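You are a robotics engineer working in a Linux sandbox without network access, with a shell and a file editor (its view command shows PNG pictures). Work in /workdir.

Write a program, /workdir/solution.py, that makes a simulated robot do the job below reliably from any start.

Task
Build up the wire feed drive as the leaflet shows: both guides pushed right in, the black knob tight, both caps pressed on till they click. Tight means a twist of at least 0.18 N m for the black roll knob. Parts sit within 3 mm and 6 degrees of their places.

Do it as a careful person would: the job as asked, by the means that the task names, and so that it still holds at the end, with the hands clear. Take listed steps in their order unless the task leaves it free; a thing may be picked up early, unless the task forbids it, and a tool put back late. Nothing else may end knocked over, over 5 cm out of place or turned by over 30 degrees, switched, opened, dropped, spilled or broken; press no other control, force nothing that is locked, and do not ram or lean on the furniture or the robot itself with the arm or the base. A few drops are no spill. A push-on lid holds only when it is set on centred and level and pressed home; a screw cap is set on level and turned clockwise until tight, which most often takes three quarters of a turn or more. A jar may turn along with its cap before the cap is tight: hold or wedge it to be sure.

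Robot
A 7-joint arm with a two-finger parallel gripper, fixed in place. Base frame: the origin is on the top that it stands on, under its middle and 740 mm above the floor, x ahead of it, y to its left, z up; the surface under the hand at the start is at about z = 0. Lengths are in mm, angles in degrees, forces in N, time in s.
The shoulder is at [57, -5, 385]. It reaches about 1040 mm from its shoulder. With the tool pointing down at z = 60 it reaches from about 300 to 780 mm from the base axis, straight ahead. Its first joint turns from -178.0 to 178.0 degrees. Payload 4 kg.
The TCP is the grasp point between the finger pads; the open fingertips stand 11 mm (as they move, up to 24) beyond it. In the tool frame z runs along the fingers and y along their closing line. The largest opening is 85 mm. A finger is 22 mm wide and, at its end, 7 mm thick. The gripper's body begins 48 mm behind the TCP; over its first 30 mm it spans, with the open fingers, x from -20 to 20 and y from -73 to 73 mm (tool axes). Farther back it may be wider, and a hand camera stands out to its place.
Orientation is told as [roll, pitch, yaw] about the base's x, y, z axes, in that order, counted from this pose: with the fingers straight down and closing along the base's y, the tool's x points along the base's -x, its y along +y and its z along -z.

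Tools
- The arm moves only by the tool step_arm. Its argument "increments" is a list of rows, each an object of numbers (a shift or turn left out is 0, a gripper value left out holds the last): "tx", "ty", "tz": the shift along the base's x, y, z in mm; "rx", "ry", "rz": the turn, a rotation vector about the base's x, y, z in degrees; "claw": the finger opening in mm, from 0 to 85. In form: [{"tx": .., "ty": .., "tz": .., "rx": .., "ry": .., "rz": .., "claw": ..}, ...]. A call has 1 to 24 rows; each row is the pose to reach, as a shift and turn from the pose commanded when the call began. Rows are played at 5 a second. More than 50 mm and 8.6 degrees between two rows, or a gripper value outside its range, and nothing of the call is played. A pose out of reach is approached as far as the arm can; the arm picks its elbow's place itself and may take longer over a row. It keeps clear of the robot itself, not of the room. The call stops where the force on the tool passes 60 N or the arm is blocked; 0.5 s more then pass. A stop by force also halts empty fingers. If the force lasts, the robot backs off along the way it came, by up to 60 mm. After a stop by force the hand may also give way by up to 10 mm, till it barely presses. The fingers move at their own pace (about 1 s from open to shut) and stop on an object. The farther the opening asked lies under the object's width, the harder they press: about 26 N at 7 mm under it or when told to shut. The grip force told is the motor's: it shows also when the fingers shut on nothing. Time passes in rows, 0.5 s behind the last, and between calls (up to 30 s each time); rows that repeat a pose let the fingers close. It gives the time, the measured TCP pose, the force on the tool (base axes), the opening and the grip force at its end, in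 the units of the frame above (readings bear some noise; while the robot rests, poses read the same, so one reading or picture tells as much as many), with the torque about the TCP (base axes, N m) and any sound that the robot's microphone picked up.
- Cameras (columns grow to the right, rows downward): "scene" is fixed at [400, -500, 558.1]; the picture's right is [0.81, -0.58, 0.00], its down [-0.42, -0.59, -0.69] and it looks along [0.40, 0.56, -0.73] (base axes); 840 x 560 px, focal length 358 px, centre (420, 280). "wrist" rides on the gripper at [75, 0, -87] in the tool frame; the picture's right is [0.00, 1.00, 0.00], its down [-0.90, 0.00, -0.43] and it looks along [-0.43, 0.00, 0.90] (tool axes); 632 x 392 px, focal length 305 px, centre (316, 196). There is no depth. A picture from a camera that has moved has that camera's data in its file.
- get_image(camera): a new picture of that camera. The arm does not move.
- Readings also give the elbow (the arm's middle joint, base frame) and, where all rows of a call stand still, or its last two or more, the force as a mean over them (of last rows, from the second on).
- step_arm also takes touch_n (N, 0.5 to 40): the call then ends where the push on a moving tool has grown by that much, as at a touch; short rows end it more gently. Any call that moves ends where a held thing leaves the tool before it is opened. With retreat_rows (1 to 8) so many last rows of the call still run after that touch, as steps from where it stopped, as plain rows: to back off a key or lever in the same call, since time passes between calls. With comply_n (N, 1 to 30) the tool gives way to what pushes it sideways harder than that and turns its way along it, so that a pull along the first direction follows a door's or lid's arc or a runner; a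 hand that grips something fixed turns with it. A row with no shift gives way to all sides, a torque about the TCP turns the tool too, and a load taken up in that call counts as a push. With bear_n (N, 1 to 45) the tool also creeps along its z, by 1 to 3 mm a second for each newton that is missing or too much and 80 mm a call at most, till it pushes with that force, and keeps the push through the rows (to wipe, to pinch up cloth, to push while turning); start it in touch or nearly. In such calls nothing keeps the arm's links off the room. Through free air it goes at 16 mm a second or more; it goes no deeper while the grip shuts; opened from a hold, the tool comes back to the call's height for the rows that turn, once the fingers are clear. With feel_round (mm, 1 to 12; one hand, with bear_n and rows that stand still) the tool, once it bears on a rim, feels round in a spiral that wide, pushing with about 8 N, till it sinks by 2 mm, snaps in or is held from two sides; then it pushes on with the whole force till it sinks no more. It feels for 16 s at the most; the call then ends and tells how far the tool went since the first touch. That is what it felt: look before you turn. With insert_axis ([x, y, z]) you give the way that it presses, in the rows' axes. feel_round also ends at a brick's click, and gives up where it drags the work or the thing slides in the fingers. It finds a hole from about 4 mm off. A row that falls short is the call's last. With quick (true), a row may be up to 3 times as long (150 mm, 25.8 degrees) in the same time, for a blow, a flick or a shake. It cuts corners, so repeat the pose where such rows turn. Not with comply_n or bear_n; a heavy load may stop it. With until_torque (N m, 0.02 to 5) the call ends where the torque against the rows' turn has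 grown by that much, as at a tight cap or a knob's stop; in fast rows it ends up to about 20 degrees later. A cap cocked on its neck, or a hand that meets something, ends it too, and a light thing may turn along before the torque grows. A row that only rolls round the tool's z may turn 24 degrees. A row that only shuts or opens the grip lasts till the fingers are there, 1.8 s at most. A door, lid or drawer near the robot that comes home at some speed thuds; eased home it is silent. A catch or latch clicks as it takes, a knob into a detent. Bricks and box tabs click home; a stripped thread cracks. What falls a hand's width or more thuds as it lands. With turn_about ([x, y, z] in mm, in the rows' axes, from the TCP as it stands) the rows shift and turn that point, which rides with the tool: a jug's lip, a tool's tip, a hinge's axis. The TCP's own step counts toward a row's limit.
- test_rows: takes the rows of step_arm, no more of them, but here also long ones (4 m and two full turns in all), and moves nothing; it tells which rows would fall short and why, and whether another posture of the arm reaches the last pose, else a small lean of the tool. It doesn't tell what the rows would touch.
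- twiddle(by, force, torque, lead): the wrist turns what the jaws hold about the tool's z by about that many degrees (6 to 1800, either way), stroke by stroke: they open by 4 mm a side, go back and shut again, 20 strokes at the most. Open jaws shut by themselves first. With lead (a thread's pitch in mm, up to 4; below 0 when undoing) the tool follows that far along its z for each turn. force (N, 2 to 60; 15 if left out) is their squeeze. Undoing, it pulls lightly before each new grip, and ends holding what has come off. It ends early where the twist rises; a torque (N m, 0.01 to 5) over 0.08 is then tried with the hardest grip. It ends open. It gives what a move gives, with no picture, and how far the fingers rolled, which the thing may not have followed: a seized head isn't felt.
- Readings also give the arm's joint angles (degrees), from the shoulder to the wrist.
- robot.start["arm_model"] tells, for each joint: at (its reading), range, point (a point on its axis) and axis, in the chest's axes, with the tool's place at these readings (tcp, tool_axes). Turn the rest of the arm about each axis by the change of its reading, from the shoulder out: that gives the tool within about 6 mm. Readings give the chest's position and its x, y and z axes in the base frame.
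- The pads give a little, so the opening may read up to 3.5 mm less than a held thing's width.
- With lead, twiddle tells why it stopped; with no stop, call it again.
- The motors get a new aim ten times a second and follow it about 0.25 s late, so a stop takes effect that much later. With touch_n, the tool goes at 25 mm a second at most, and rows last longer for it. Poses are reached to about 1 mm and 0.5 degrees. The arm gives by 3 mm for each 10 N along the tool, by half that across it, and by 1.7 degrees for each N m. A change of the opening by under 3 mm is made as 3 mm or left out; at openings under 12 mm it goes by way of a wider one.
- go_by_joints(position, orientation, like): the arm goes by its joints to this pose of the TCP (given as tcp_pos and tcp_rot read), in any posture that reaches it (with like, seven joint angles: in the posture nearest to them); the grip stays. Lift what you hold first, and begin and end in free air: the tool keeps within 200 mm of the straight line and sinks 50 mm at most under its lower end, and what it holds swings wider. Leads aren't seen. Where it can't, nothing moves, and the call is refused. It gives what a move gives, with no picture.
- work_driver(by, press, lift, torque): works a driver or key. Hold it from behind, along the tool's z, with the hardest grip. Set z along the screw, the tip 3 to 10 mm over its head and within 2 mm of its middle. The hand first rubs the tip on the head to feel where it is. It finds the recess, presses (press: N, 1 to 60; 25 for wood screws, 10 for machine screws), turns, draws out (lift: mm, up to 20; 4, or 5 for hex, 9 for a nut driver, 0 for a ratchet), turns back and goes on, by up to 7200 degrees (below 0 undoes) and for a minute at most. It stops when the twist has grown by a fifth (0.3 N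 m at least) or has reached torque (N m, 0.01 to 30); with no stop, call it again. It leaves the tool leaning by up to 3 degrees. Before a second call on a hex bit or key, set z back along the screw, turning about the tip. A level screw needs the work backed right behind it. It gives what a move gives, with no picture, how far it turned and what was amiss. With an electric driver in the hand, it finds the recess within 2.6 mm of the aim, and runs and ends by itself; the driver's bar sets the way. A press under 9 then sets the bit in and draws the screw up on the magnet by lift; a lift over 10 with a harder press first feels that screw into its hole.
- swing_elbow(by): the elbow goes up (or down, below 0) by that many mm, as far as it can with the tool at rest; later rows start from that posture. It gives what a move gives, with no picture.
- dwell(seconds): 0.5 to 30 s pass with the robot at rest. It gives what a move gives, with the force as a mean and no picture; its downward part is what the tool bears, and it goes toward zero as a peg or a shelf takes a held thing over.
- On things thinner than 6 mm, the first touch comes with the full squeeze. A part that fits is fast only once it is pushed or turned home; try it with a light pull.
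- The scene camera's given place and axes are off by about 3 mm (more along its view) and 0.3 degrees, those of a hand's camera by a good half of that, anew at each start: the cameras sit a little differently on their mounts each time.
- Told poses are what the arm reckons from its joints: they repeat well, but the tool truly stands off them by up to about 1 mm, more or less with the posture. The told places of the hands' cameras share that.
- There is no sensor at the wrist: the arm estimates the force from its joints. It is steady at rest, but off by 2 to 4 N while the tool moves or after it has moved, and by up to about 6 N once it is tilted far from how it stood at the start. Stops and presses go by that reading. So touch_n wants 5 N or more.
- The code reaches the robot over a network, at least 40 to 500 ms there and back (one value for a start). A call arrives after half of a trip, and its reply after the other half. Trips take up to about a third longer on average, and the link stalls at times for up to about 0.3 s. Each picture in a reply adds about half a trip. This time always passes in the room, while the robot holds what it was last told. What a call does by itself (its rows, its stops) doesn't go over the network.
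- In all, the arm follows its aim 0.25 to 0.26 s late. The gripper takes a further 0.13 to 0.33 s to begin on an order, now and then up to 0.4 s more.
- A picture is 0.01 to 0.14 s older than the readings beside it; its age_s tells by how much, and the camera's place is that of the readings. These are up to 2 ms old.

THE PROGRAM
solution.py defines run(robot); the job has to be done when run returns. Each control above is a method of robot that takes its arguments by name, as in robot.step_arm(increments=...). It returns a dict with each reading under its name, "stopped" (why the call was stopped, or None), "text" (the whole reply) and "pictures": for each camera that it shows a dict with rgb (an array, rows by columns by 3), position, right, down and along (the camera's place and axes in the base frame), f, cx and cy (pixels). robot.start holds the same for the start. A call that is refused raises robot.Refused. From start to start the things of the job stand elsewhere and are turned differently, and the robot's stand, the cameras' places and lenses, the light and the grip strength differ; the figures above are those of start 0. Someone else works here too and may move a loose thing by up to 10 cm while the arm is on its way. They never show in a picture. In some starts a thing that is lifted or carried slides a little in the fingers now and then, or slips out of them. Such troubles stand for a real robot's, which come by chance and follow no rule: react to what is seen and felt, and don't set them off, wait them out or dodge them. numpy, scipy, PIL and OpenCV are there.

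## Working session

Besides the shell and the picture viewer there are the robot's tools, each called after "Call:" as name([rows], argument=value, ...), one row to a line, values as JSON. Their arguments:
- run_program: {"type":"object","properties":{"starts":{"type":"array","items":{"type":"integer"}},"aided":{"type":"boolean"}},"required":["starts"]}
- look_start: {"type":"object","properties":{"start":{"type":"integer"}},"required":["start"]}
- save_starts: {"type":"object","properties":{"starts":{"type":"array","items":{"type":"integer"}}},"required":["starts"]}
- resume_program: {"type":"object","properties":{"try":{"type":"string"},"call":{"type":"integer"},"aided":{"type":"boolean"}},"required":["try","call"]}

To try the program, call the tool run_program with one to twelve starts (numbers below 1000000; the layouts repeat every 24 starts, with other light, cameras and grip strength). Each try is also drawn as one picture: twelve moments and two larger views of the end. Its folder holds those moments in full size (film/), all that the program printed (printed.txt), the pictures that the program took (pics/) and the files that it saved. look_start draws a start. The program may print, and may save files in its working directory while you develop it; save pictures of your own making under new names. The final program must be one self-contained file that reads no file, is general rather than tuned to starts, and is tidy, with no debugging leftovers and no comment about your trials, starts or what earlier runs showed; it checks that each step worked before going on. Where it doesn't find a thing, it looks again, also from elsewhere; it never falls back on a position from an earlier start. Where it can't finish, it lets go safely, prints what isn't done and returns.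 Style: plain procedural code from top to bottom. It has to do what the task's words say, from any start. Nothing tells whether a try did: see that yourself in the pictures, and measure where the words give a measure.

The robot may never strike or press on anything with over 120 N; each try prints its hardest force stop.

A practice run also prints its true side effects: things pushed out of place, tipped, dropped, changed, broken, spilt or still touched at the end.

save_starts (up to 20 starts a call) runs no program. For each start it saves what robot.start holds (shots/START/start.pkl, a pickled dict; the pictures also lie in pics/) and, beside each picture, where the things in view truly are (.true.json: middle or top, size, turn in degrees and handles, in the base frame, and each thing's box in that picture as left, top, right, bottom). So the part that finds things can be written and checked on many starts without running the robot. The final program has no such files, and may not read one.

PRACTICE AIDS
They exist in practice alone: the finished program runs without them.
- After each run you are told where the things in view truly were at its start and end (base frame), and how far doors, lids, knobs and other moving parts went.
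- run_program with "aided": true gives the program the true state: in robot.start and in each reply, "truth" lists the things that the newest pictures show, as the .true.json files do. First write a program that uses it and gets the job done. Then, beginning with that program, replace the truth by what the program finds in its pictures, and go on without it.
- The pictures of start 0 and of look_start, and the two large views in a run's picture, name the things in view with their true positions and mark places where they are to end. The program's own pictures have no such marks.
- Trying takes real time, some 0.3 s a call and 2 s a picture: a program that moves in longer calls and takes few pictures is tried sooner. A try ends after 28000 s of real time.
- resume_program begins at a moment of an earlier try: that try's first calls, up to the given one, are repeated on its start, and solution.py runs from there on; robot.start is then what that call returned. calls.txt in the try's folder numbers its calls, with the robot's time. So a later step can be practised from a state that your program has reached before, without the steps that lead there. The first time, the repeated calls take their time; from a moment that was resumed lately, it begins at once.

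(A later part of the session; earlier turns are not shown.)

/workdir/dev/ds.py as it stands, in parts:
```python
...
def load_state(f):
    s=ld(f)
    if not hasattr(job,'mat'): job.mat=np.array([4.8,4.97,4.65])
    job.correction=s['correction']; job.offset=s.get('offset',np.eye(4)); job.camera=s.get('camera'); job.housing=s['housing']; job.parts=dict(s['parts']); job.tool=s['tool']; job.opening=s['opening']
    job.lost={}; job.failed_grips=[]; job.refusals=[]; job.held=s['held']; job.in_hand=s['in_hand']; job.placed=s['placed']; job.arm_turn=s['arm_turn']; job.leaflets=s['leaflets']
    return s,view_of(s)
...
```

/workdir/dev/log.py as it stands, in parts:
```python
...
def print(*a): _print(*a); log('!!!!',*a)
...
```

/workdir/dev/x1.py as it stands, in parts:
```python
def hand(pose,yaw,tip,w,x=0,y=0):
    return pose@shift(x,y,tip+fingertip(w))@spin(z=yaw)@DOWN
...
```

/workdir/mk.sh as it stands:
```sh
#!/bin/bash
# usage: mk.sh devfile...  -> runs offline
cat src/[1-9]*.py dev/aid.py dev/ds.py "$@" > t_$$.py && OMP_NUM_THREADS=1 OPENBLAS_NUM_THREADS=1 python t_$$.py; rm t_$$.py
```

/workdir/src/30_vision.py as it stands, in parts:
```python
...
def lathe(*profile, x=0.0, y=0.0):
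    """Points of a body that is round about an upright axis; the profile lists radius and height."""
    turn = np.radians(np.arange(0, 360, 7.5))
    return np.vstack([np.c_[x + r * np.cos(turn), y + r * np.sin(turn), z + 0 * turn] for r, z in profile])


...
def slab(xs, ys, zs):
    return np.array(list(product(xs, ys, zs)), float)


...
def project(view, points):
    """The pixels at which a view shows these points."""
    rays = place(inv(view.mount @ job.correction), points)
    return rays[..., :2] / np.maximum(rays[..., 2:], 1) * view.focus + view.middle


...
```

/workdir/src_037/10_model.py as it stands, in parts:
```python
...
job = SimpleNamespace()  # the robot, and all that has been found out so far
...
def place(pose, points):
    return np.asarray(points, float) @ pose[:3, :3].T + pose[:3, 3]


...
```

```bash
cd /workdir; cat src/20_motion.py src/40_plan.py
```

```text
# ---------------------------------------------------------------- moving the arm

def forward(joints):
    """The tool's pose at these joint angles, with a point and the direction of each joint's axis."""
    model = job.arm_model
    frame, points, axes = shift(*job.chest), [], []
    for point, axis, angle in zip(np.array(model["point"]), np.array(model["axis"]), joints - model["at"]):
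        points.append(place(frame, point))
        axes.append(frame[:3, :3] @ axis)
        frame = frame @ shift(*point) @ spin(*axis * angle) @ shift(*-point)
    tool = shift(*model["tcp"])
    tool[:3, :3] = np.transpose(model["tool_axes"])
    return frame @ tool, np.array(points), np.array(axes)


def bearing(point):
    """The direction in which the arm reaches for a point."""
    return np.degrees(np.arctan2(*(point[:2] - FIRST_AXIS)[::-1]))


def in_range(joints):
    return np.all(np.abs(joints) < [103, 116, 168, 143, 168, 116, 168])


def solve(pose, elbow):
    """The joint angles for a pose with the third joint set, or None near a limit or the stand."""
    reach = bearing(place(pose, [0, 0, -310]))
    joints = np.array([reach + 0.5 * elbow, 45, elbow, 85, 0, 50, heading(pose) - reach])
    free = [0, 1, 3, 4, 5, 6]
    for _ in range(30):
        tool, points, axes = forward(joints)
        miss = np.r_[pose[:3, 3] - tool[:3, 3], 300 * np.radians(turn_between(tool, pose))]
        if norm(miss) < 0.5:
            joints = wrap(joints)
            inside = in_range(np.abs(joints) + [3, 1, 3, 2, 3, 6, 2]) and joints[3] > 20
            links = np.linspace(points[[1, 3]], points[[3, 5]], 6).reshape(-1, 3)
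            return joints if inside and distance(links, STAND).min() > 75 else None
        slope = np.r_[np.cross(axes, tool[:3, 3] - points).T, 300 * axes.T][:, free]
        step = np.degrees(slope.T @ np.linalg.solve(slope @ slope.T + 100 * np.eye(6), miss))
        joints[free] += step * min(1, 20 / np.abs(step).max())
    return None


def posture(*poses):
    """The joint angles for the first pose, with an elbow that also suits the others; or None."""
    if any(norm(place(pose, [0, 0, -310]) - [*FIRST_AXIS, 385]) > 730 for pose in poses):
        return None
    for elbow in (0, -25, 25, -50, 50, -70, 70):
        joints = [solve(pose, elbow) for pose in poses]
        if all(each is not None and abs(each[6] - joints[0][6]) < 90 for each in joints):
            return joints[0]
    return None


def note(reply):
    """Keeps the readings of a reply."""
    job.reply = reply
    job.tool = shift(*reply["tcp_pos"])
    job.tool[:3, :3] = Rotation.from_euler("xyz", reply["tcp_rot"], degrees=True).as_matrix()
    job.tool = job.tool @ DOWN
    job.opening = reply["grip_width"]
    job.clicked = job.clicked or "snap" in str(reply.get("heard"))
    if job.held and ("left the tool" in str(reply.get("stopped")) or job.opening < job.grip.width - job.grip.play - 4):
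        job.lost[job.held] = (job.tool @ job.in_hand)[:3, 3]
        job.held, job.aim = None, job.tool
        raise RuntimeError("it slipped out of the fingers")
    return reply


def move(pose, claw=None, step=40, rest=1, **options):
    """Takes the tool straight to a pose, in rows of the given length."""
    way, turn = pose[:3, 3] - job.aim[:3, 3], turn_between(job.aim, pose)
    count = int(np.clip(np.ceil(max(norm(way) / step, norm(turn) / 6)), 1, 24 - rest))
    rows = []
    for share in list(np.arange(1, count + 1) / count) + [1] * rest:
        rows.append(dict(zip(("tx", "ty", "tz", "rx", "ry", "rz"), map(float, np.r_[way, turn] * share))))
        if claw is not None:
            rows[-1]["claw"] = float(claw)
    reply = note(job.robot.step_arm(increments=rows, **options))
    followed = not reply["stopped"] and "bear_n" not in options and norm(job.tool[:3, 3] - pose[:3, 3]) < 3
    job.aim = pose if followed else job.tool
    return reply


def set_claw(opening):
    move(job.aim, claw=opening, rest=2)


def press(way, force, most):
    """Pushes along a direction, giving way to side loads, up to a force, a distance or a click.

    Tells how far the tool has gone when the load is taken off again.
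    """
    start, idle = job.tool, np.array(job.reply["force"])
    for _ in range(30):
        load, gone = job.reply["force"] - idle, job.tool[:3, 3] - start[:3, 3]
        push = -load @ way
        if push > force or gone @ way > most or job.clicked or norm(job.aim[:3, 3] - job.tool[:3, 3]) > 26:
            break
        aside = (load + push * way) / 2.5 - (gone - gone @ way * way) / 2
        aim = spin(*turn_between(job.tool, start)) @ job.aim
        aim[:3, 3] = job.aim[:3, 3] + aside + way * min(4.5, (force + 3 - push) / 2)
        if move(aim, step=2)["stopped"]:
            break
        job.aim = aim
    gone = job.tool[:3, 3] - start[:3, 3]
    move(shift(*gone - way) @ start)
    return gone @ way


def swept_clearance(joints):
    """How free the hand and what it holds are at these joint angles."""
    points = hand_points(round(job.opening))[::3]
    if job.held:
        points = np.vstack([points, place(job.in_hand, part_points(job.held))])
    points = place(forward(joints)[0], points)
    return min(clearance(points, job.held), points[:, 2].min())


def low_ways(goal, pose):
    """Ways that carry a part low over the mat, if need be round the housing's front, and lift it as late as can be."""
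    gap, front = job.tool[:3, 3] - pose[:3, 3], -job.housing[:3, 1]
    far = max(norm(gap[:2]), 1)
    for reach, way in product(np.arange(0, far + 25, 25), (gap * [1, 1, 0] / far, front)):
        foot = shift(*min(reach, far) * way + [0, 0, gap[2]]) @ pose
        low = solve(foot, goal[2])
        if low is not None and swept_clearance(low) > 3:
            lane = [solve(shift(*front * max(125 + place(inv(job.housing), end[:3, 3])[1], 0)) @ end, goal[2])
                    for end in (job.tool, foot)]
            for extra in (0, 15):
                rise = [solve(shift(z=height) @ end, goal[2]) for height, end in ((extra - gap[2], foot), (extra, pose))]
                yield from (lane[skip:] + [low] + rise for skip in (2, 1, 0))


def detours(start, goal, pose):
    """Postures by way of which the arm might get to its goal, the lowest and shortest first."""
    ends = (job.tool, start), (pose, goal)
    if job.held and pose[2, 3] > job.tool[2, 3] + 40:
        yield from low_ways(goal, pose)
    yield []
    turn, way, attitude = turn_between(job.tool, pose), (pose - job.tool)[:2, 3], shift(*-job.tool[:3, 3]) @ job.tool
    for height in max(job.tool[2, 3], pose[2, 3]) + np.array([0, 25, 60, 110]):
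        yield [solve(shift(z=height - end[2, 3]) @ end, joints[2]) for end, joints in ends]
        yield [solve(shift(*job.tool[:2, 3] + share * way, height) @ spin(*share * turn) @ attitude,
                     start[2] + share * (goal[2] - start[2])) for share in np.linspace(0, 1, 5)]
    for lift in (7, 14, 22, 32):
        yield [joints + [0, -lift, 0, 0, 0, lift, 0] for joints in (start, goal)]
    exits = [[joints, solve(shift(z=70) @ end, joints[2]), solve(end @ shift(z=-70), joints[2])] for end, joints in ends]
    for (shoulder, elbow), leave, arrive in product(((25, 85), (5, 90)), *exits):
        upright = [np.array([bearing(end[:3, 3]), shoulder, 0, elbow, 0, elbow - shoulder, joints[6]])
                   for end, joints in ends]
        yield [leave, *upright, arrive]


def leg_is_free(start, end, wanted):
    """Whether the way between two postures is free; a short or upright one may be as tight as its ends."""
    start, end = np.array(start), np.array(end)
    if norm((forward(start)[0] - forward(end)[0])[:2]) < 5:
        wanted = min(wanted, max(min(swept_clearance(start), swept_clearance(end)) - 3, -3))
    count = 3 + int(np.abs((end - start) * [3, 4, 2, 3, 2, 2, 1]).max() / 6)
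    return all(swept_clearance(joints) > wanted for joints in np.linspace(end, start, count))


def route(goal, pose):
    """Postures that lead to the goal through free air."""
    start, is_free = np.array(job.reply["joint angles"], float), lru_cache(None)(leg_is_free)
    ends = min(swept_clearance(start), swept_clearance(goal))
    for wanted in (10, 4, ends - 3) if job.held else (np.clip(ends - 4, 10, 25), 8, ends - 3):
        for stops in detours(start, goal, pose):
            if all(stop is not None and in_range(stop) for stop in stops):
                way = [start, *stops, goal]
                if all(is_free(tuple(a), tuple(b), wanted) for a, b in zip(way[-2::-1], way[::-1])):
                    return [b for a, b in zip(way, stops) if np.abs(a - b).max() > 0.5 < np.abs(b - goal).max()]
    raise RuntimeError("no free way for the arm")


def swing(joints, pose, halvings=2):
    """One move by the joints; if the robot sees no way for it, it is taken in halves, and at last in straight rows."""
    start = np.array(job.reply["joint angles"], float)
    if not leg_is_free(start, joints, min(swept_clearance(start), swept_clearance(joints), 2) - 4):
        raise RuntimeError("no free way from the posture that the arm has taken")
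    angles = Rotation.from_matrix((pose @ DOWN)[:3, :3]).as_euler("xyz", degrees=True)
    try:
        reply = note(job.robot.go_by_joints(position=pose[:3, 3].tolist(), orientation=angles.tolist(),
                                            like=joints.tolist()))
    except job.robot.Refused:
        if halvings:
            halfway = (start + joints) / 2
            swing(halfway, forward(halfway)[0], halvings - 1)
            return swing(joints, pose, halvings - 1)
        reply = move(pose, step=15, rest=2)
    arrived = norm(job.tool[:3, 3] - pose[:3, 3]) < 3 and norm(turn_between(job.tool, pose)) < 2
    job.aim = pose if arrived else job.tool
    if not arrived:
        raise RuntimeError(f"the arm stopped on its way: {reply['stopped']}")


def travel(pose, *then):
    """Takes the tool to a pose by way of free air, in a posture that suits the poses to follow."""
    goal = posture(pose, *then)
    if goal is None:
        raise RuntimeError("a pose is out of reach")
    for joints in route(goal, pose):
        swing(joints, forward(joints)[0])
    swing(goal, pose)


# ---------------------------------------------------------------- choosing views and grips

ANY_TURN = range(0, 360, 15)
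# How far the hand may lean, each with how far it is then shifted so that its lowest corner is near the handle.
LEANS = [(side * tilt, side * aside) for side in (1, -1)
         for tilt, aside in ((0, 6), (10, -4), (15, 0), (15, 8), (22, 0), (27, 8), (38, 8), (47, 8))]
HOVER = 55  # how far back from a grip the hand waits and looks
# Where a part can be taken: x, y, the height of the fingertips, the width there, and the hand's turns.
# The first is the one it is fitted by; the others only serve to bring it to a better place.
HANDLES = {
    "drive roll": [(0, 0, 1.5, 40, ANY_TURN)],
    "black knob": [(0, 0, 10, 30, ANY_TURN)],
    "blue guide": [(-14, 0, tip, 15, (180, 0)) for tip in (-8, -5.8)],
    "brass guide": [(-14, 0, tip, 15, (180, 0)) for tip in (-8, -5.8)],
    "pressure arm": [(0, 0, 12, 22, ANY_TURN), (94, 0, 1.5, 16, (0, 180))],
    "red cap": [(0, 0, 2, 22, ANY_TURN)],
    "pressure roller": [(0, 0, 3, 30, ANY_TURN)],
    "yellow cap": [(0, 0, 2, 18, ANY_TURN)],
    "tensioner": [(30, 0, 5, 6, (0, 180)), (0, 0, 3, 18, ANY_TURN), (0, 0, 14.5, 18, ANY_TURN),
                  (103, 0, 4, 20, (0, 180))],
}
# Where a part can be taken as it lies: x and z of its middle there, and its width when upright and when on its side.
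WAISTS = {
    "blue guide": [(-14, 0, 15, 15), (14, 0, 10, 10)], "brass guide": [(-14, 0, 15, 15), (14, 0, 10, 10)],
    "tensioner": [(30, 10, 6, 6), (58, 10, 6, 6), (103, 10, 20, 20)], "pressure arm": [(94, 5, 16, 10), (25, 5, 16, 10)],
    "drive roll": [(0, 6, 40, 12)], "pressure roller": [(0, 6, 30, 12)], "black knob": [(0, 12, 30, 24)],
    "red cap": [(0, 8, 22, 16)], "yellow cap": [(0, 8, 18, 16)],
}
# Where a tipped part is taken to turn it over: x, the heights between which it is that wide, and the hand's turns.
PIVOTS = {
    "drive roll": (0, 0, 12, 40, ANY_TURN), "pressure roller": (0, 0, 12, 30, ANY_TURN),
    "red cap": (0, 0, 13, 22, ANY_TURN), "yellow cap": (0, 0, 13, 18, ANY_TURN), "black knob": (0, 11, 23, 30, ANY_TURN),
    "pressure arm": (127, 14, 39, 22, (90, 270)), "tensioner": (0, 0, 20, 18, (90, 270)),
}
# The hand's turns at which there is room for it at each seat, and the turn after which a part looks the same.
SEAT_TURNS = {
    "drive roll": ((0, 180, 15, 165, 345, 195, 30, 150, 330, 210), 90),
    "black knob": ((90, 0, 180), 15),
    "blue guide": ((180, 0), 360),
    "brass guide": ((180, 0), 360),
    "pressure arm": ((90, 75, 105), 360),
    "red cap": ((90, 75, 105), 15),
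    "pressure roller": ((90,), 15),
    "yellow cap": ((90, 75, 105), 15),
    "tensioner": ((0,), 360),
}
# A grip's tier counts the times that the part has to be set down and taken again, and rest is how it then lies.
# The pads may overlap the part's solids a little, and the play is how much narrower the part may turn out to be.
new_grip = partial(SimpleNamespace, overlap=0.3, play=0)


def hand_clearance(pose, opening, without=None):
    """How free the hand is in this pose; all but the fingers has to keep 4 mm farther off."""
    points = place(pose, hand_points(opening))
    fingers = hand_points(opening)[:, 2] > fingertip(opening) - 40
    return min(clearance(points[fingers], without), clearance(points[~fingers], without) - 4)


def headroom(pose, opening):
    """How far the fingers are over the mat; the rest of the hand has to keep 11 mm higher."""
    points = hand_points(opening)
    return (points @ pose[2, :3] + pose[2, 3] - 11 * (points[:, 2] < fingertip(opening) - 40)).min()


def spares(name, grip):
    """Whether the hand meets the part with its pads alone."""
    return distance(place(grip.pose, hand_points(grip.width)), SOLIDS[name]).min() > -grip.overlap


def view_pose(target, reach, turn, lean):
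    """A tool pose from which the camera sees a point, as nearly with this turn and lean as can be; or None."""
    leans = [(0, 0), (12, 0), (15, 180), (25, 0), (30, 180), (38, 0), (22, 90), (22, -90), (50, 0)]
    leans.sort(key=lambda each: abs(each[0] - lean))
    for (tilt, side), extra in product(leans, (0, 180, 90, -90, 45, -45, 135, -135)):
        across = spin(z=bearing(target) + side)[:3, 1]
        camera = shift(*target) @ spin(*-tilt * across) @ spin(z=heading(job.housing) + turn + extra) @ DOWN
        pose = camera @ shift(z=-reach) @ inv(job.camera)
        points = place(pose, hand_points(round(job.opening))[::3])
        if min(clearance(points, job.held), points[:, 2].min()) > 30 and posture(pose) is not None:
            return pose
    return None


def plain_grips(name, part):
    """The ways to take a part from above."""
    turns, symmetry = SEAT_TURNS[name]
    for index, (x, y, tip, width, choices) in enumerate(HANDLES[name]):
        usual = 3.5 if name == "pressure roller" else 0  # this keeps the pads clear of the guides
        for turn, (tilt, aside) in product(choices, [(0, usual)] + LEANS):
            fits = (index == 0 or name in RACK) and tilt == 0 and slant(part) < 1
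            fits = fits and any(wrap(turn - each, symmetry) == 0 for each in turns)
            fits = fits and (aside == usual or name in ("drive roll", "black knob", "red cap"))
            rise = (11 * np.sign(tilt) - aside) * np.sin(np.radians(tilt))
            pose = shift(x, y, tip + rise) @ spin(z=turn) @ spin(y=-tilt) @ shift(aside, 0, fingertip(width)) @ DOWN
            cost = index / 2 + 1.5 * (tilt == 0 and aside != usual) + 1.5 * (name in RACK and turn == 0)
            yield new_grip(pose=pose, turn=turn, width=width, tier=int(not fits), rest=laid(name, spin(z=90 - turn)),
                           cost=cost)


def makeshift_grips(name, part):
    """The ways to take a part across its length, however it lies, only to bring it into the open."""
    quarters = round(slant(part) / 90)
    leans = [(0, 0), (10, 0), (-10, 0), (17, 0), (-17, 0), (0, 20), (0, -20), (0, 35), (0, -35)]
    for (x, z, *widths), turn, (roll, tilt), depth in product(WAISTS[name], (0, 180), leans, (5, 2)):
        width = widths[quarters % 2]
        pose = (shift(*place(part, [x, 0, z])) @ spin(z=heading(part)) @ spin(x=roll) @ spin(z=turn) @ spin(y=tilt)
                @ shift(z=fingertip(width) - depth) @ DOWN)
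        rest = laid(name, spin(z=90 - turn - heading(part)) @ shift(*-part[:3, 3]) @ part)
        yield new_grip(pose=inv(part) @ pose, turn=turn, width=width, tier=1 + quarters, rest=rest,
                       cost=6 / depth, overlap=3 * abs(roll) / 17 + 0.3)


def skewed_grips(name, part):
    """The ways to catch a part at any angle, for where there is no room to take it squarely."""
    points = place(part, np.vstack([skin(solid, 2.5) for solid in SOLIDS[name]]))
    for (x, z, *widths), turn in product(WAISTS[name], heading(job.housing) + np.array(ANY_TURN)):
        rest = laid(name, spin(z=90 - turn) @ shift(*-part[:3, 3]) @ part)
        for tilt, aside, depth in product((0, 15, -15, 30, -30, 45, -45), (0, 6, -6), (4, 0)):
            frame = shift(*place(part, [x, 0, z])) @ spin(z=turn) @ spin(y=tilt) @ shift(aside, 0, -depth)
            along, across, height = place(inv(frame), points).T
            across = across[(np.abs(along) < 11) & (height > 0)]
            width = round(np.ptp(across))
            if width < 68:
                pose = frame @ shift(0, (across.min() + across.max()) / 2, fingertip(width)) @ DOWN
                cost = 6 + (abs(aside) - depth + min(width - max(widths), 20)) / 4
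                yield new_grip(pose=inv(part) @ pose, turn=turn, width=width, tier=1 + round(slant(part) / 90),
                               rest=rest, cost=cost, overlap=1.5, play=width - min(widths))


def righting_grips(name, part):
    """The ways to take a tipped part so that a turn about the closing line brings it nearer to upright."""
    x, low, high, width, turns = PIVOTS[name]
    spine = np.linspace((x, 0, low), (x, 0, high), high - low + 1)
    for turn, tilt, side in product(turns, (35, 45, 55, 70, 90, 110, 125, 135, 145, 165), (1, -1)):
        middle = shift(*spine.mean(0)) @ spin(z=turn) @ spin(y=side * tilt)
        if slant(part @ middle) > 58:
            continue
        rests = [(1 + abs(tumble) // 90, laid(name, spin(x=tumble) @ spin(z=90 - turn))) for tumble in (0, 90, -90, 180)]
        found = []
        for aside, depth in product((0, 4, -4, 8, -8), (8, 5, 2, -1, -4, -7)):
            pose = middle @ shift(aside, 0, fingertip(width) - depth) @ DOWN
            across, _, along = place(inv(pose), spine).T
            hold = ((np.abs(across) < 10) & (along < fingertip(width) - 1)).sum()
            if hold >= 4 and headroom(part @ pose, width) > 0.8:
                found += [new_grip(pose=pose, turn=turn, width=width, tier=tier, rest=rest, cost=6 / hold)
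                          for tier, rest in rests if headroom(rest @ pose, width) > -2.5][:1]
        found.sort(key=lambda grip: (grip.tier, grip.cost))
        yield from islice((grip for grip in found if spares(name, grip)), 1)


def comfort(room):
    """What this much room round the hand is worth."""
    return min(room, 6) - 2 * max(0, 1.5 - room)


def choose_grip(name, part, tiers=4):
    """The best way to take a part that has this pose, or None."""
    grips = [*plain_grips(name, part), *makeshift_grips(name, part)]
    if slant(part) > 25 and name in PIVOTS:
        grips += righting_grips(name, part)
    if tiers > 3 and clearance(place(part, part_points(name)), name) < 30:
        grips += skewed_grips(name, part)
    grips = [grip for grip in grips if grip.tier < tiers and headroom(part @ grip.pose, grip.width) > 0.8]
    for grip in grips:
        grip.cost += 3.5 * grip.tier ** 2 + slant(part @ grip.pose @ DOWN) / 30
        grip.cost += 4 * sum(norm((part @ grip.pose - failed)[:3, 3]) < 4 for failed in job.failed_grips)
    best, wrist = None, job.reply["joint angles"][6]
    for grip in sorted(grips, key=lambda each: each.cost):
        pose, needed = part @ grip.pose, best.worth + grip.cost if best else -np.inf
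        if needed > comfort(np.inf):
            break
        if comfort(clearance(place(pose, hand_points(grip.width + 7)[::5]), name)) < needed or not spares(name, grip):
            continue
        for gap in (7, 3.5):
            grip.opening = round(grip.width + 2 * gap)
            grip.room = min(hand_clearance(pose @ shift(z=-back), grip.opening, name) for back in (0, 25, HOVER))
            if grip.room > 3.5:
                break
        grip.worth = comfort(min(grip.room, gap, 3 * hand_clearance(pose, grip.width, name) + 1.5)) - grip.cost
        joints = posture(pose @ shift(z=-HOVER), pose) if best is None or grip.worth > best.worth else None
        if joints is not None:
            grip.worth -= (abs(joints[6] - wrist) + 3 * abs(joints[2]) + 5 * max(0, 12 - abs(joints[5]))) / 600
            if best is None or grip.worth > best.worth:
                best = grip
    return best


def on_mat(points):
    """Whether the survey showed bare mat at these places."""
    bare = [sample((view.colours["mat"] & ~view.hand).astype(np.float32), project(view, points * [1, 1, 0])[None])[0]
            for view in job.survey]
    return (np.max(bare, axis=0) > 0.5).mean() > 0.95


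def free_spot(name):
    """A pose on the mat at which the held part can be left and then be taken again, if possible with a better grip."""
    here = place(inv(job.housing) @ job.tool, job.in_hand[:3, 3])
    facing = heading(inv(job.housing) @ job.tool @ spin(z=-90))
    spots = sorted(product(range(-220, 221, 40), range(-120, -270, -35)),
                   key=lambda spot: norm(here[:2] - spot) + 0.8 * norm(np.add(spot, [0, 130])))
    margin = np.vstack([place(job.grip.rest, part_points(name)[::4]) + [x, y, 0] for x, y in product((-15, 15), repeat=2)])
    demands = (25, max(job.grip.tier, 1)), (10, max(job.grip.tier, 1)), (10, job.grip.tier + 2)
    for (room, tiers), spot, turn in product(demands, spots, (0, 30, -30, 60, -60, 90, -90, 135, -135, 180)):
        frame = job.housing @ shift(*spot) @ spin(z=facing + turn)
        frame[2, 3] = 0
        tool = frame @ job.grip.rest @ inv(job.in_hand)
        if (clearance(place(frame, margin), name) > room and on_mat(place(frame, margin))
                and hand_clearance(tool, round(job.opening) + 14, name) > 6
                and posture(shift(z=30) @ tool, tool, tool @ shift(z=-HOVER)) is not None):
            grip = choose_grip(name, frame @ job.grip.rest, tiers)
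            if grip and grip.room > 3:
                return frame @ job.grip.rest
    raise RuntimeError("there is no free spot to set it down")
```

View /workdir/start0/pics/000_scene.png

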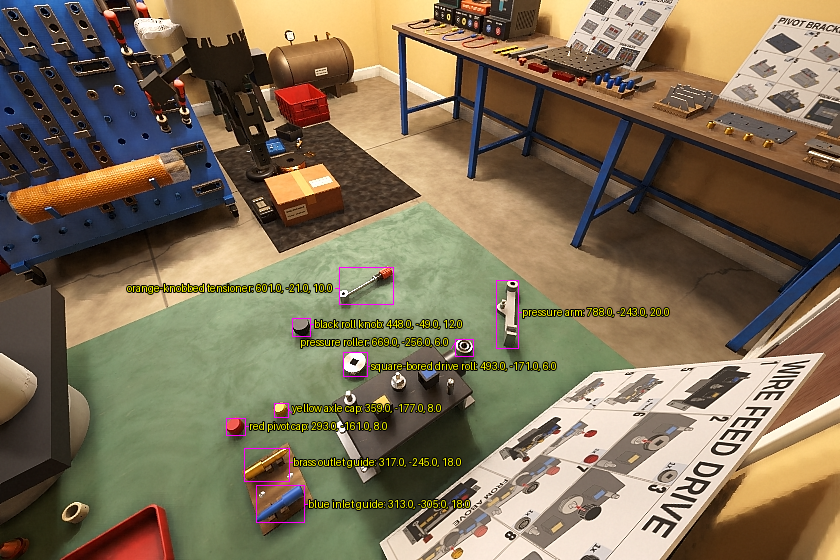

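```bash
cd /workdir; cat > dev/t34.py <<'E'
ims=[]
for k in (36,37,38,45,48,49):
    rec,view=load_state(f'runs/042_start90/p{k:03d}.pkl')
    im=np.ascontiguousarray(rec['rgb'] if 'rgb' in rec else rec['picture']['rgb']).copy()
    im=cv2.resize(im,None,fx=1.3,fy=1.3)
    im=(255*(im/255.)**0.6).astype(np.uint8)
    for (x0,x1,y0,y1,z0,z1),col in ((( -110,130,-130,220,0,105),(255,0,0)),):
        P=slab((x0,x1),(y0,y1),(z0,z1))
        for i in range(8):
            for j in range(i):
                if (P[i]!=P[j]).sum()==1:
                    L=np.linspace(P[i],P[j],60); L=L[place(inv(view.mount),L)[:,2]>8]
                    for u in (project(view,L)+.5)*1.3: cv2.circle(im,tuple(np.int32(u)),1,col,-1)
    ims.append(im)
im=np.vstack([np.hstack(ims[i:i+2]) for i in (0,2,4)])
cv2.imwrite('/tmp/a.png',im[...,::-1])
E
grep -n "def load_state" -A14 dev/*.py | head -30; ./mk.sh dev/t34.py
```

```text
dev/ds.py:22:def load_state(f):
dev/ds.py-23-    s=ld(f)
dev/ds.py-24-    if not hasattr(job,'mat'): job.mat=np.array([4.8,4.97,4.65])
dev/ds.py-25-    job.correction=s['correction']; job.offset=s.get('offset',np.eye(4)); job.camera=s.get('camera'); job.housing=s['housing']; job.parts=dict(s['parts']); job.tool=s['tool']; job.opening=s['opening']
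dev/ds.py-26-    job.lost={}; job.failed_grips=[]; job.refusals=[]; job.held=s['held']; job.in_hand=s['in_hand']; job.placed=s['placed']; job.arm_turn=s['arm_turn']; job.leaflets=s['leaflets']
dev/ds.py-27-    return s,view_of(s)
dev/ds.py-28-def fs(f): return f"seen{f.seen:.2f} edges{f.edges:.2f} col{f.colour:.2f} ap{f.apart:.2f}"Traceback (most recent call last):
  File "/workdir/t_13916.py", line 1598, in <module>
    im=np.ascontiguousarray(rec['rgb'] if 'rgb' in rec else rec['picture']['rgb']).copy()
                                                            ~~~^^^^^^^^^^^
KeyError: 'picture'
```

View /tmp/a.png

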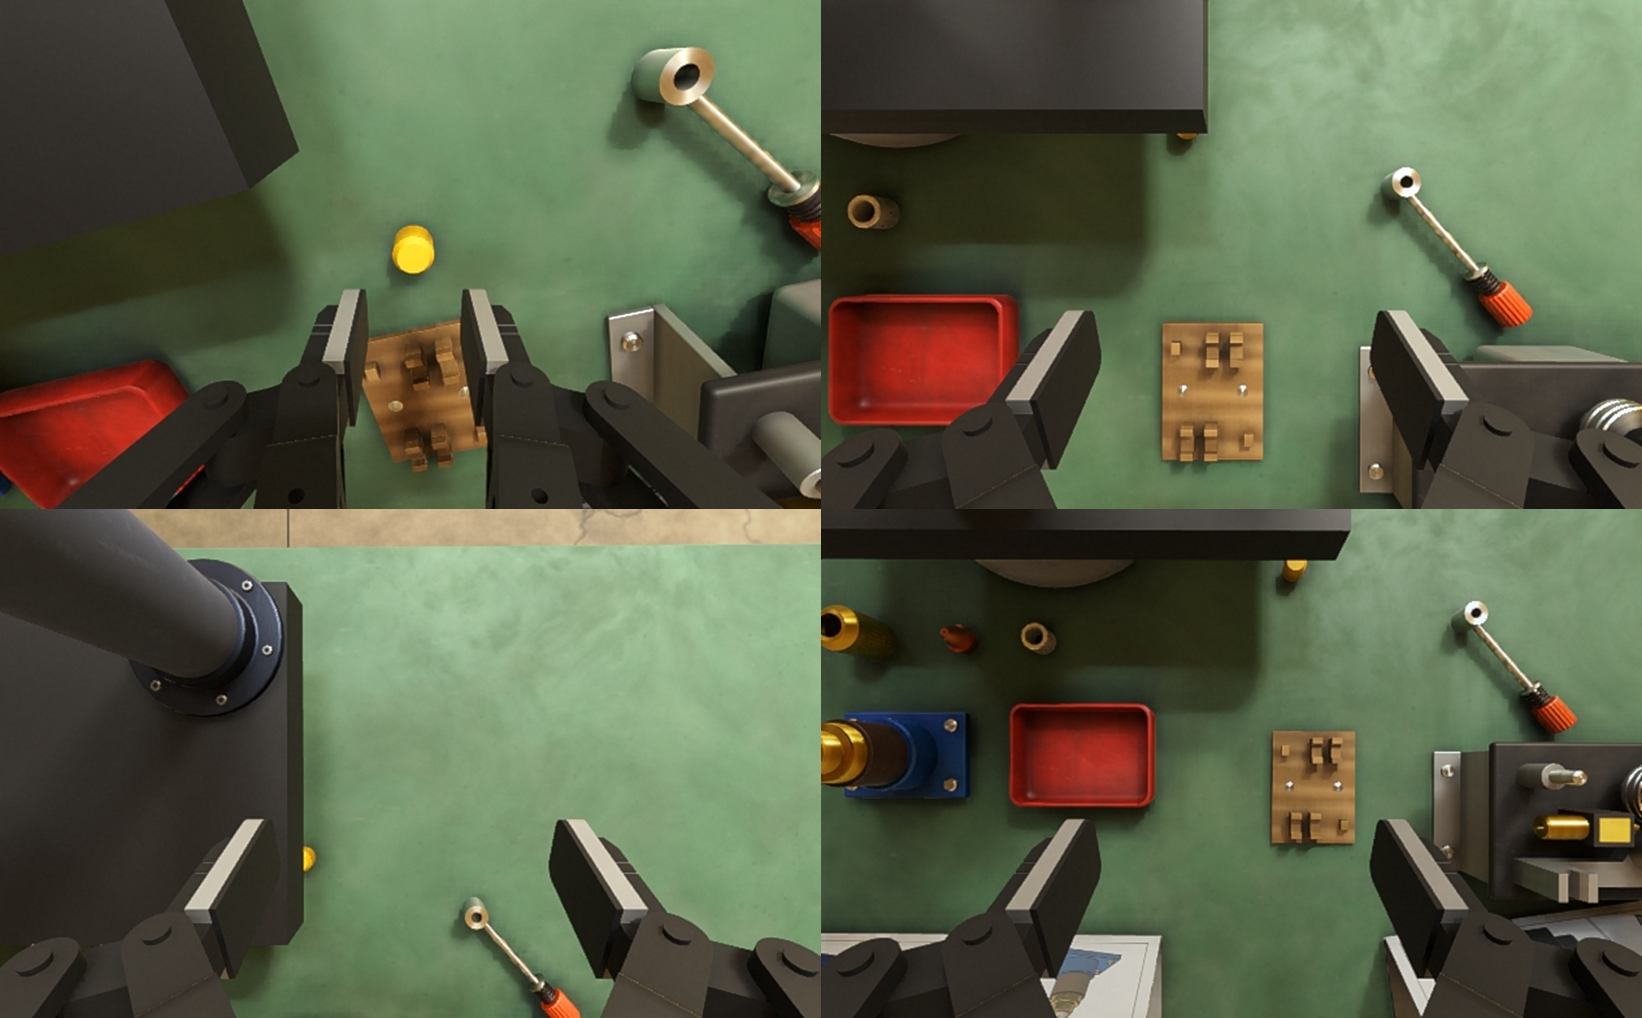

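```bash
cd /workdir; cat > dev/t34.py <<'E'
V={k:load_state(f'runs/042_start90/p{k:03d}.pkl')[1] for k in (36,37,48,49)}
def tri(obs):
    r=least_squares(lambda p: np.concatenate([project(V[k],p)-(np.array(u)/1.3-.4) for k,u in obs.items()]),[100,200,60]); return r.x.round(1),np.abs(r.fun).max().round(1)
print('top',tri({36:(250,187),37:(381,109),48:(287,436),49:(528,21)}))
print('bot',tri({36:(298,151),37:(386,133),48:(303,412),49:(515,50)}))
def onz(k,u,z):
    return least_squares(lambda p: project(V[k],np.r_[p,z])-(np.array(u)/1.3-.4),[0,0]).x.round(1)
for z in (60,70,80,90,100): print(z,onz(48,(287,73),z),onz(48,(302,95),z-25))
print('foot',[onz(49,u,0) for u in ((156,52),(235,77),(312,52))])
print(job.housing.round(2))
E
./mk.sh dev/t34.py; cat src/60_job.py
```

```text
top (array([120.8, 215.8, 101. ]), np.float64(1.1))
bot (array([120.7, 215.8,  68.5]), np.float64(1.3))
60 [-107.9  203.4] [-102.9  206.6]
70 [-103.3  206.6] [-98.9 209.4]
80 [-98.8 209.8] [-94.9 212.2]
90 [-94.2 213. ] [-90.9 215. ]
100 [-89.6 216.1] [-86.9 217.8]
foot [array([ 88.2, -65.2]), array([108.7,   0.8]), array([87.5, 64.8])]
[[  0.     1.     0.   294.62]
 [ -1.     0.     0.   420.6 ]
 [  0.     0.     1.    -0.11]
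 [  0.     0.     0.     1.  ]]
# ---------------------------------------------------------------- taking a part

def step_back():
    """Draws the hand up and away from whatever is near it."""
    if job.tool[2, 3] < 150:
        move(job.aim @ shift(z=-HOVER))


def lose(name):
    job.lost[name] = job.parts.pop(name)[:3, 3]


def take(name, least):
    """Picks a part up from where it was last seen, if its edges agree that well; False if it has to be planned anew."""
    part = job.parts[name]
    grip = choose_grip(name, part)
    if grip is None or grip.room < -4.5:
        lose(name)
        raise RuntimeError("the fingers can't get at it")
    pose = part @ grip.pose
    set_claw(grip.opening)
    job.failed_grips.append(pose)  # unless the hand gets there
    travel(pose @ shift(z=-HOVER), pose)
    job.failed_grips.pop()
    view = look()
    found = examine([view], name, part, 7)
    if found.seen < 0.3:
        wider = look_at(middle_of(name, part), 220)
        found = examine([wider], name, part, 7) if wider else found
        travel(pose @ shift(z=-HOVER), pose)
    if found.seen < 0.25 or found.edges < least or merit(found) < 0.6 * least:
        lose(name)
        return False
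    job.parts[name], pose = found.pose, found.pose @ grip.pose
    if norm(turn_between(part, found.pose)) > 12 or hand_clearance(pose, grip.opening, name) < min(grip.room, 2) - 1:
        return False
    if name == "tensioner" and name in job.lost and grip.tier == 0 and shows_chamfer(view, found.pose):
        job.parts[name] = found.pose @ shift(z=20) @ spin(x=180)
        return False
    move(pose @ shift(z=-35))
    move(pose, step=4, touch_n=8)
    miss = place(inv(job.tool), pose[:3, 3])
    if miss[2] < 2.5:
        set_claw(0)
    if miss[2] >= 2.5 or not -2.5 - grip.play < job.opening - grip.width < 2.5:
        job.failed_grips.append(part @ grip.pose)
        set_claw(grip.opening)
        step_back()
        lose(name)
        return False
    job.held, job.grip, job.in_hand = name, grip, shift(miss[0], 0, miss[2]) @ inv(grip.pose)
    del job.parts[name]
    lifts = shift(z=35) @ job.aim, job.aim @ shift(z=-45)
    move(max(lifts, key=lambda lift: min(hand_clearance(lift, grip.width), 0)), step=12)
    return True


def let_go(pose, gap):
    """Opens the fingers by a gap on each side; the part then has this pose."""
    name, job.held = job.held, None
    job.parts[name] = pose
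    set_claw(job.opening + 2 * gap)
    step_back()


def set_down():
    """Leaves the held part at a free spot of the mat."""
    spot = free_spot(job.held)
    pose = spot @ inv(job.in_hand)
    travel(shift(z=30) @ pose, pose)
    move(shift(z=-5) @ pose, step=3, touch_n=6)
    let_go(spot, 7)


def fetch(name):
    """Ends with the part in the hand, held as its seat needs it."""
    least = usual = 0.35 if name == "tensioner" else 0.5  # its bright steel mirrors the mat and shows few edges
    for _ in range(10):
        if name not in job.parts:
            job.parts[name], least = search(name), 0.25
        if take(name, least):
            if job.grip.tier == 0:
                return
            set_down()
            least = usual
    raise RuntimeError("no grip on it suits its seat")


# ---------------------------------------------------------------- fitting a part

LEAD_IN = {"drive roll": 24, "black knob": 12, "pressure arm": 33, "red cap": 9, "pressure roller": 22,
           "yellow cap": 9, "tensioner": 19}  # the height over its seat at which a part meets its pin
STANDS_PROUD = {"black knob": 7.5, "red cap": 4.5, "yellow cap": 4.5}  # until it is screwed or pressed home
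ROLLS = {"blue guide": (0, 10, 18), "brass guide": (0,)}  # leaning about the far guide's axis gains reach
ON_AXLE = ("pressure roller", "yellow cap")
HEAD, CAP = 24, 16  # the length of a guide's head and the height of a cap


def seat_of(name):
    if name in ON_AXLE:
        return job.housing @ SEATS["pressure arm"] @ spin(z=job.arm_turn) @ inv(SEATS["pressure arm"]) @ SEATS[name]
    return job.housing @ SEATS[name]


def take_bearings(view):
    """Refines the housing's pose, and the turn of its arm, as they show from where the hand now is."""
    found = fit([view], LABELS, job.housing, (1.5, 1.5, 1, 0, 0, 0))
    if convincing(found, 0.45):
        job.housing = found.pose
    if "pressure arm" in job.placed:
        seat = seat_of("pressure arm")
        found = fit([view], LOOKS["pressure arm"], seat @ spin(z=job.arm_turn), (0, 0, 0, 0, 0, 6), frame=seat)
        if found.seen > 0.4 and found.edges > 0.35:
            job.arm_turn = heading(inv(seat) @ found.pose)


def check_grip(view):
    """Measures whether the held part has turned in the fingers or slid down between them."""
    name, tool = job.held, view.mount @ inv(job.camera)
    frame = tool @ shift(*job.in_hand[:3, 3])
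    turn = {"pressure arm": 3, "drive roll": 8}.get(name, 0)
    found = fit([view], LOOKS[name], tool @ job.in_hand, (4, 0.6, 0, 0, 0, turn), frame)
    sunk, faint = 0, name in ("black knob", "pressure arm", "tensioner")
    if found.edges < (0.35 if faint else 0.45) or abs(place(inv(frame), found.pose[:3, 3])[0]) > 1.3:
        least = max(0.9 * found.edges, 0.5)
        found = fit([view], LOOKS[name], tool @ shift(z=4) @ job.in_hand, (0.4, 0.6, 6, 0, 0, turn), frame)
        sunk = place(inv(frame), found.pose[:3, 3])[2]
        if found.edges < least or sunk < 0:
            raise RuntimeError("it has shifted in the fingers")
    job.in_hand = shift(z=sunk) @ job.in_hand @ spin(z=heading(inv(tool @ job.in_hand) @ found.pose))
    view.hand |= cover(view, [place(tool @ job.in_hand, skin(solid, 4) * 1.05) for solid in SOLIDS[name]])


def reachable(frame, stances, tool, offset):
    """The first stance in a frame at which the arm can hold this tool pose, and also wait at an offset from it."""
    for stance in stances:
        if posture(frame @ offset @ stance @ tool, frame @ stance @ tool) is not None:
            return stance
    raise RuntimeError("its seat is out of reach")


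def bring(name, offset):
    """Carries the held part to an offset from its seat, looks, and gives the tool's pose at the seat."""
    turns, symmetry = SEAT_TURNS[name]
    stances = [spin(x=roll) @ spin(z=turn - job.grip.turn) for roll, turn in product(ROLLS.get(name, [0]), turns)
               if wrap(turn - job.grip.turn, symmetry) == 0]
    stance = reachable(seat_of(name), stances, inv(job.in_hand), offset)
    travel(*(seat_of(name) @ each @ stance @ inv(job.in_hand) for each in (offset, np.eye(4))))
    view = look()
    check_grip(view)
    take_bearings(view)
    return seat_of(name) @ stance @ inv(job.in_hand)


def put_on_pin(name):
    """Lowers the held part onto its pin and lets go of it once it is down."""
    lead_in, enough = LEAD_IN[name], STANDS_PROUD.get(name, 1.2)
    for attempt in range(3):
        pose = bring(name, shift(z=max(lead_in + 14, 38)))
        move(shift(z=lead_in + 10) @ pose)
        move(shift(z=lead_in + 2.5) @ pose, step=2.5, touch_n=8)
        aside = shift(*0.6 * (pose[:2, 3] - job.tool[:2, 3]))
        move(aside @ shift(z=-2) @ pose, step=2.5, touch_n=8)
        if job.tool[2, 3] - pose[2, 3] > enough and attempt:
            move(job.aim, bear_n=11, feel_round=2.5, rest=2)
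        if job.tool[2, 3] - pose[2, 3] < enough and norm(job.tool[:2, 3] - pose[:2, 3]) < 3:
            return let_go(seat_of(name), 2.5)
        move(shift(z=pose[2, 3] + lead_in + 10 - job.tool[2, 3]) @ job.aim, step=4)
    raise RuntimeError("it won't go onto its pin")


def put_in_bore(name):
    """Slides the held guide into its bore as far as the grip allows and lets go of it."""
    for _ in range(2):
        pose = bring(name, shift(-42, 0, 35))
        way = seat_of(name)[:3, 0]
        move(shift(*-42 * way) @ shift(z=12) @ pose)
        move(shift(*-42 * way) @ pose, step=3, touch_n=8)
        aside = 0.6 * (pose[:3, 3] - 42 * way - job.tool[:3, 3])
        move(shift(*aside - 24 * way) @ pose, step=2.5, touch_n=7)
        left = (pose[:3, 3] - job.tool[:3, 3]) @ way
        if left < 33.5 and left - press(way, 24, left) < 20:
            return let_go(seat_of(name), 2)
        move(shift(*-45 * way) @ pose, step=5)
    raise RuntimeError("it won't go into its bore")


def sighted(name, view):
    """Fits a part that should be at its seat; tells how far it stands proud, or None if it doesn't show."""
    seat = seat_of(name) @ spin(z=job.arm_turn * (name == "pressure arm"))
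    if name in RACK:
        found, axis = fit([view], LOOKS[name], seat @ shift(-10), (14, 0.7, 0, 0, 0, 0)), [-1, 0, 0]
    else:
        leeway = 0.5, 0.5, 7, 0, 0, 0 if SEAT_TURNS[name][1] == 15 else 4
        found, axis = fit([view], LOOKS[name], seat @ shift(z=4), leeway, frame=seat), [0, 0, 1]
    edges, colour = (0.3, 0.65) if name in RACK else (0.34, 0.75) if name == "black knob" else (0.55, 0.75)
    if found.seen > 0.3 and found.edges > edges and found.colour > colour:
        return place(inv(seat), found.pose[:3, 3]) @ axis
    return None


def inspect(name):
    """Looks a part over at its seat, if need be from several sides, and tells how far it stands proud."""
    for lean in (None, 25, 0):
        view = look() if lean is None else look_at(seat_of(name)[:3, 3], 180, lean=lean)
        if view:
            take_bearings(view)
            proud = sighted(name, view)
            if proud is not None:
                return proud
    job.placed.remove(name)
    lose(name)
    raise RuntimeError("it isn't at its seat")


def approach(frame, turns, tip, opening, offset, rolls=(0,)):
    """Brings the empty hand to an offset from the pose that has its fingertips at a point of a frame; gives that pose."""
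    tool = shift(z=fingertip(opening)) @ DOWN
    stances = [spin(x=roll) @ shift(*tip) @ spin(z=turn) for roll, turn in product(rolls, turns)]
    pose = reachable(frame, stances, tool, offset) @ tool
    set_claw(opening)
    travel(frame @ offset @ pose, frame @ pose)
    return frame @ pose


def push_guide(name, proud):
    """Pushes a guide right in with the shut fingers against its head."""
    way, behind = seat_of(name)[:3, 0], max(proud, 0) + 7
    pose = approach(seat_of(name), (180, 0), (-HEAD - 11, 0, -5), 0, shift(-behind, 0, 40), ROLLS[name])
    move(shift(*-behind * way) @ pose, step=5, touch_n=8)
    move(shift(*2 * way) @ pose, step=2.5, touch_n=6)
    for force in (24, 45):
        left = (pose[:3, 3] - job.tool[:3, 3]) @ way
        left -= press(way, force, left + 2.5)
        if left < 0.8:
            break
    move(shift(*-5 * way) @ job.aim)
    step_back()
    if left > 1.5:
        raise RuntimeError("it won't go right in")


def press_cap(name, proud):
    """Presses on a cap with the shut fingers till it clicks."""
    pose = approach(seat_of(name), (90, 270, 0, 180), (0, 0, CAP), 0, shift(z=proud + 12))
    move(shift(z=-2) @ pose, step=2.5, touch_n=6)
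    press(np.array([0, 0, -1.0]), 52, job.tool[2, 3] - pose[2, 3] + 2.5)
    step_back()
    if not job.clicked:
        raise RuntimeError("it didn't click")


def tighten_knob():
    """Turns the knob clockwise until it has twice withstood a twist well above the one asked for."""
    firm = 0
    for _ in range(8):
        pose = approach(seat_of("black knob"), (90, 0, 180), (0, 0, 13.5), 40, shift(z=35))
        move(pose, step=3, touch_n=8)
        reply = note(job.robot.twiddle(by=1800, torque=0.4, lead=1.0))
        job.aim = job.tool
        step_back()
        if "nothing" in str(reply["stopped"]):
            raise RuntimeError("the fingers didn't close on it")
        stalled = abs(reply["fingers rolled"]) < 80 * reply["strokes"]
        firm += stalled or "twist" in str(reply["stopped"]) or "too hard" in str(reply["stopped"])
        if firm == 2:
            return
    raise RuntimeError("it doesn't get tight")


def straighten_arm():
    """Closes the fingers on the arm's fork where that belongs, which swings the arm into line."""
    for _ in range(3):
        if -0.8 < job.arm_turn < 0.45:
            return
        opening = min(28 + 4.5 * abs(job.arm_turn), 60)
        pose = approach(seat_of("pressure arm") @ spin(z=-0.15), (180, 0), (127, 0, 31), opening, shift(z=45))
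        move(pose, step=4, touch_n=8)
        set_claw(0)
        set_claw(opening)
        step_back()
        take_bearings(look())


def mount(name):
    """One step of the leaflet: the part is fetched, put in its place, made fast and looked over."""
    if job.held:
        step_back()
        set_down()
        lose(name)
    if name not in job.placed:
        if "pressure arm" in job.placed and name != "red cap":
            straighten_arm()
        fetch(name)
        job.clicked = False
        if name in RACK:
            put_in_bore(name)
        else:
            put_on_pin(name)
        job.placed.append(name)
    proud = inspect(name)
    if name in RACK:
        push_guide(name, proud)
    elif name == "black knob":
        tighten_knob()
    elif name in STANDS_PROUD:
        press_cap(name, proud)
    if name in RACK or name in STANDS_PROUD:
        proud = inspect(name)
    if proud > 3.5:
        raise RuntimeError("it stands proud of its seat")


def clear_hand():
    """Puts down whatever is still held and lifts the open hand clear."""
    try:
        if job.held:
            set_down()
    except RuntimeError:
        if job.held:
            move(shift(z=-job.tool[2, 3]) @ job.aim, step=10, touch_n=6)
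            let_go(job.tool @ job.in_hand, 7)
    move(shift(z=max(240 - job.tool[2, 3], 0)) @ job.aim)
    set_claw(85)


def carry_out(title, step, *arguments):
    """Does one step of the job, beginning it anew after a mishap; tells whether it is done."""
    patience = 6
    while patience > 0:
        try:
            step(*arguments)
            return True
        except (RuntimeError, job.robot.Refused) as trouble:
            print(f"{title}: {trouble}")
            patience -= 0.4 if "slipped" in str(trouble) else 1
    return False


def run(robot):
    job.robot, job.arm_model, job.chest = robot, robot.start["arm_model"], robot.start["chest position"]
    job.housing, job.leaflets, job.survey, job.parts, job.placed = None, [], [], {}, []
    job.lost, job.tried, job.failed_grips = {}, [], []
    job.held, job.clicked, job.arm_turn = None, False, 0.0
    job.offset, job.correction, job.mat = np.eye(4), np.eye(4), np.array([4.8, 4.97, 4.65])
    note(robot.start)
    job.aim = job.tool
    job.camera = inv(job.tool) @ camera_pose(robot.start["pictures"]["wrist"])
    left = list(SEATS)
    if carry_out("housing", find_housing) and carry_out("survey", survey):
        for name in SEATS:
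            if carry_out(name, mount, name):
                left.remove(name)
            elif name not in job.placed:
                break
    carry_out("hand", clear_hand)
    print(f"Not done: {', '.join(left)}." if left else "The wire feed drive is built up.")
```

```bash
cd /workdir; sed -n 1,22p dev/ds.py | cut -c1-200; cat > dev/t35.py <<'E'
import glob
PL=(-90,121,-105,216,68.5,101)
ims=[]
for d in sorted(glob.glob('runs/042_start*'))+sorted(glob.glob('runs/037_start*')):
    best=None
    for f in sorted(glob.glob(d+'/p0[01]?.pkl'))[6:14]:
        s,view=load_state(f)
        if s['housing'] is None: continue
        for c in ([121,-105,101],):
            u=project(view,np.array([c],float))[0]
            if 30<u[0]<600 and 30<u[1]<360 and not view.hand[int(u[1]),int(u[0])] and place(inv(view.mount),c)[2]>0: best=s,view
    if best is None: continue
    s,view=best; job.correction=s['correction']
    im=(255*(rgb_of(s)/255.)**0.6).astype(np.uint8).copy()
    P=slab(PL[:2],PL[2:4],PL[4:]); Ls=[np.linspace(P[i],P[j],60) for i in range(8) for j in range(i) if (P[i]!=P[j]).sum()==1]+[lathe((109,0))]
    for L in Ls:
        for u in project(view,L[place(inv(view.mount),L)[:,2]>8]): cv2.circle(im,tuple(np.int32(u.round())),1,(255,0,0),-1)
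    cv2.putText(im,d[5:],(5,385),0,.6,(255,255,0),2)
    ims.append(im)
    if len(ims)==6: break
ims+=[ims[0]*0]*(6-len(ims))
cv2.imwrite('/tmp/a.png',np.vstack([np.hstack(ims[i:i+3]) for i in (0,3)])[...,::-1])
E
grep -n "def draw" -A6 dev/ds.py | cut -c1-200
```

```text
import pickle,glob,sys,time,types,os
from PIL import Image
def ld(f): return pickle.load(open(f,'rb'))
DS=sorted(glob.glob('runs/014_start2[49]')+glob.glob('runs/014_start31')+glob.glob('runs/015_start*'))
def tile(ims,cols,out):
    h=max(i.shape[0] for i in ims)+2;w=max(i.shape[1] for i in ims)+2
    M=np.zeros((h*((len(ims)+cols-1)//cols),w*cols,3),np.uint8)
    for k,i in enumerate(ims):
        if i.ndim==2: i=np.dstack([np.clip(i*255,0,255)]*3)
        M[(k//cols)*h:(k//cols)*h+i.shape[0],(k%cols)*w:(k%cols)*w+i.shape[1]]=i
    Image.fromarray(M).save(out)
def view_of(s):
    v=study(s['pic'],s['tool'],s['opening']); v.rgb=s['pic']['rgb']; return v
def draw(v,shapes,pose,zoom=4,half=60,col=(255,0,255),at=None):
    spots,_=outline(v,shapes,pose); px=project(v,place(pose,spots)); c=(px.min(0)+px.max(0))/2 if at is None else project(v,at)
    M=np.array([[zoom,0,(half-c[0])*zoom],[0,zoom,(half-c[1])*zoom]],float)
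    im=cv2.warpAffine(v.rgb,M,(int(2*half*zoom),int(2*half*zoom)),flags=cv2.INTER_CUBIC)
    for p in px@M[:,:2].T+M[:,2]: cv2.circle(im,tuple(np.rint(p).astype(int).tolist()),0 if zoom<3 else 1,col,-1)
    return im
def reset():
    job.offset=np.eye(4); job.correction=np.eye(4); job.mat=np.array([4.8,4.97,4.65]); job.housing=None; job.parts={}
def load_state(f):
14:def draw(v,shapes,pose,zoom=4,half=60,col=(255,0,255),at=None):
15-    spots,_=outline(v,shapes,pose); px=project(v,place(pose,spots)); c=(px.min(0)+px.max(0))/2 if at is None else project(v,at)
16-    M=np.array([[zoom,0,(half-c[0])*zoom],[0,zoom,(half-c[1])*zoom]],float)
17-    im=cv2.warpAffine(v.rgb,M,(int(2*half*zoom),int(2*half*zoom)),flags=cv2.INTER_CUBIC)
18-    for p in px@M[:,:2].T+M[:,2]: cv2.circle(im,tuple(np.rint(p).astype(int).tolist()),0 if zoom<3 else 1,col,-1)
19-    return im
20-def reset():
```

```bash
cd /workdir; sed -i 's/rgb_of(s)/view.rgb/' dev/t35.py; ./mk.sh dev/t35.py
```

```text
(no output)
```

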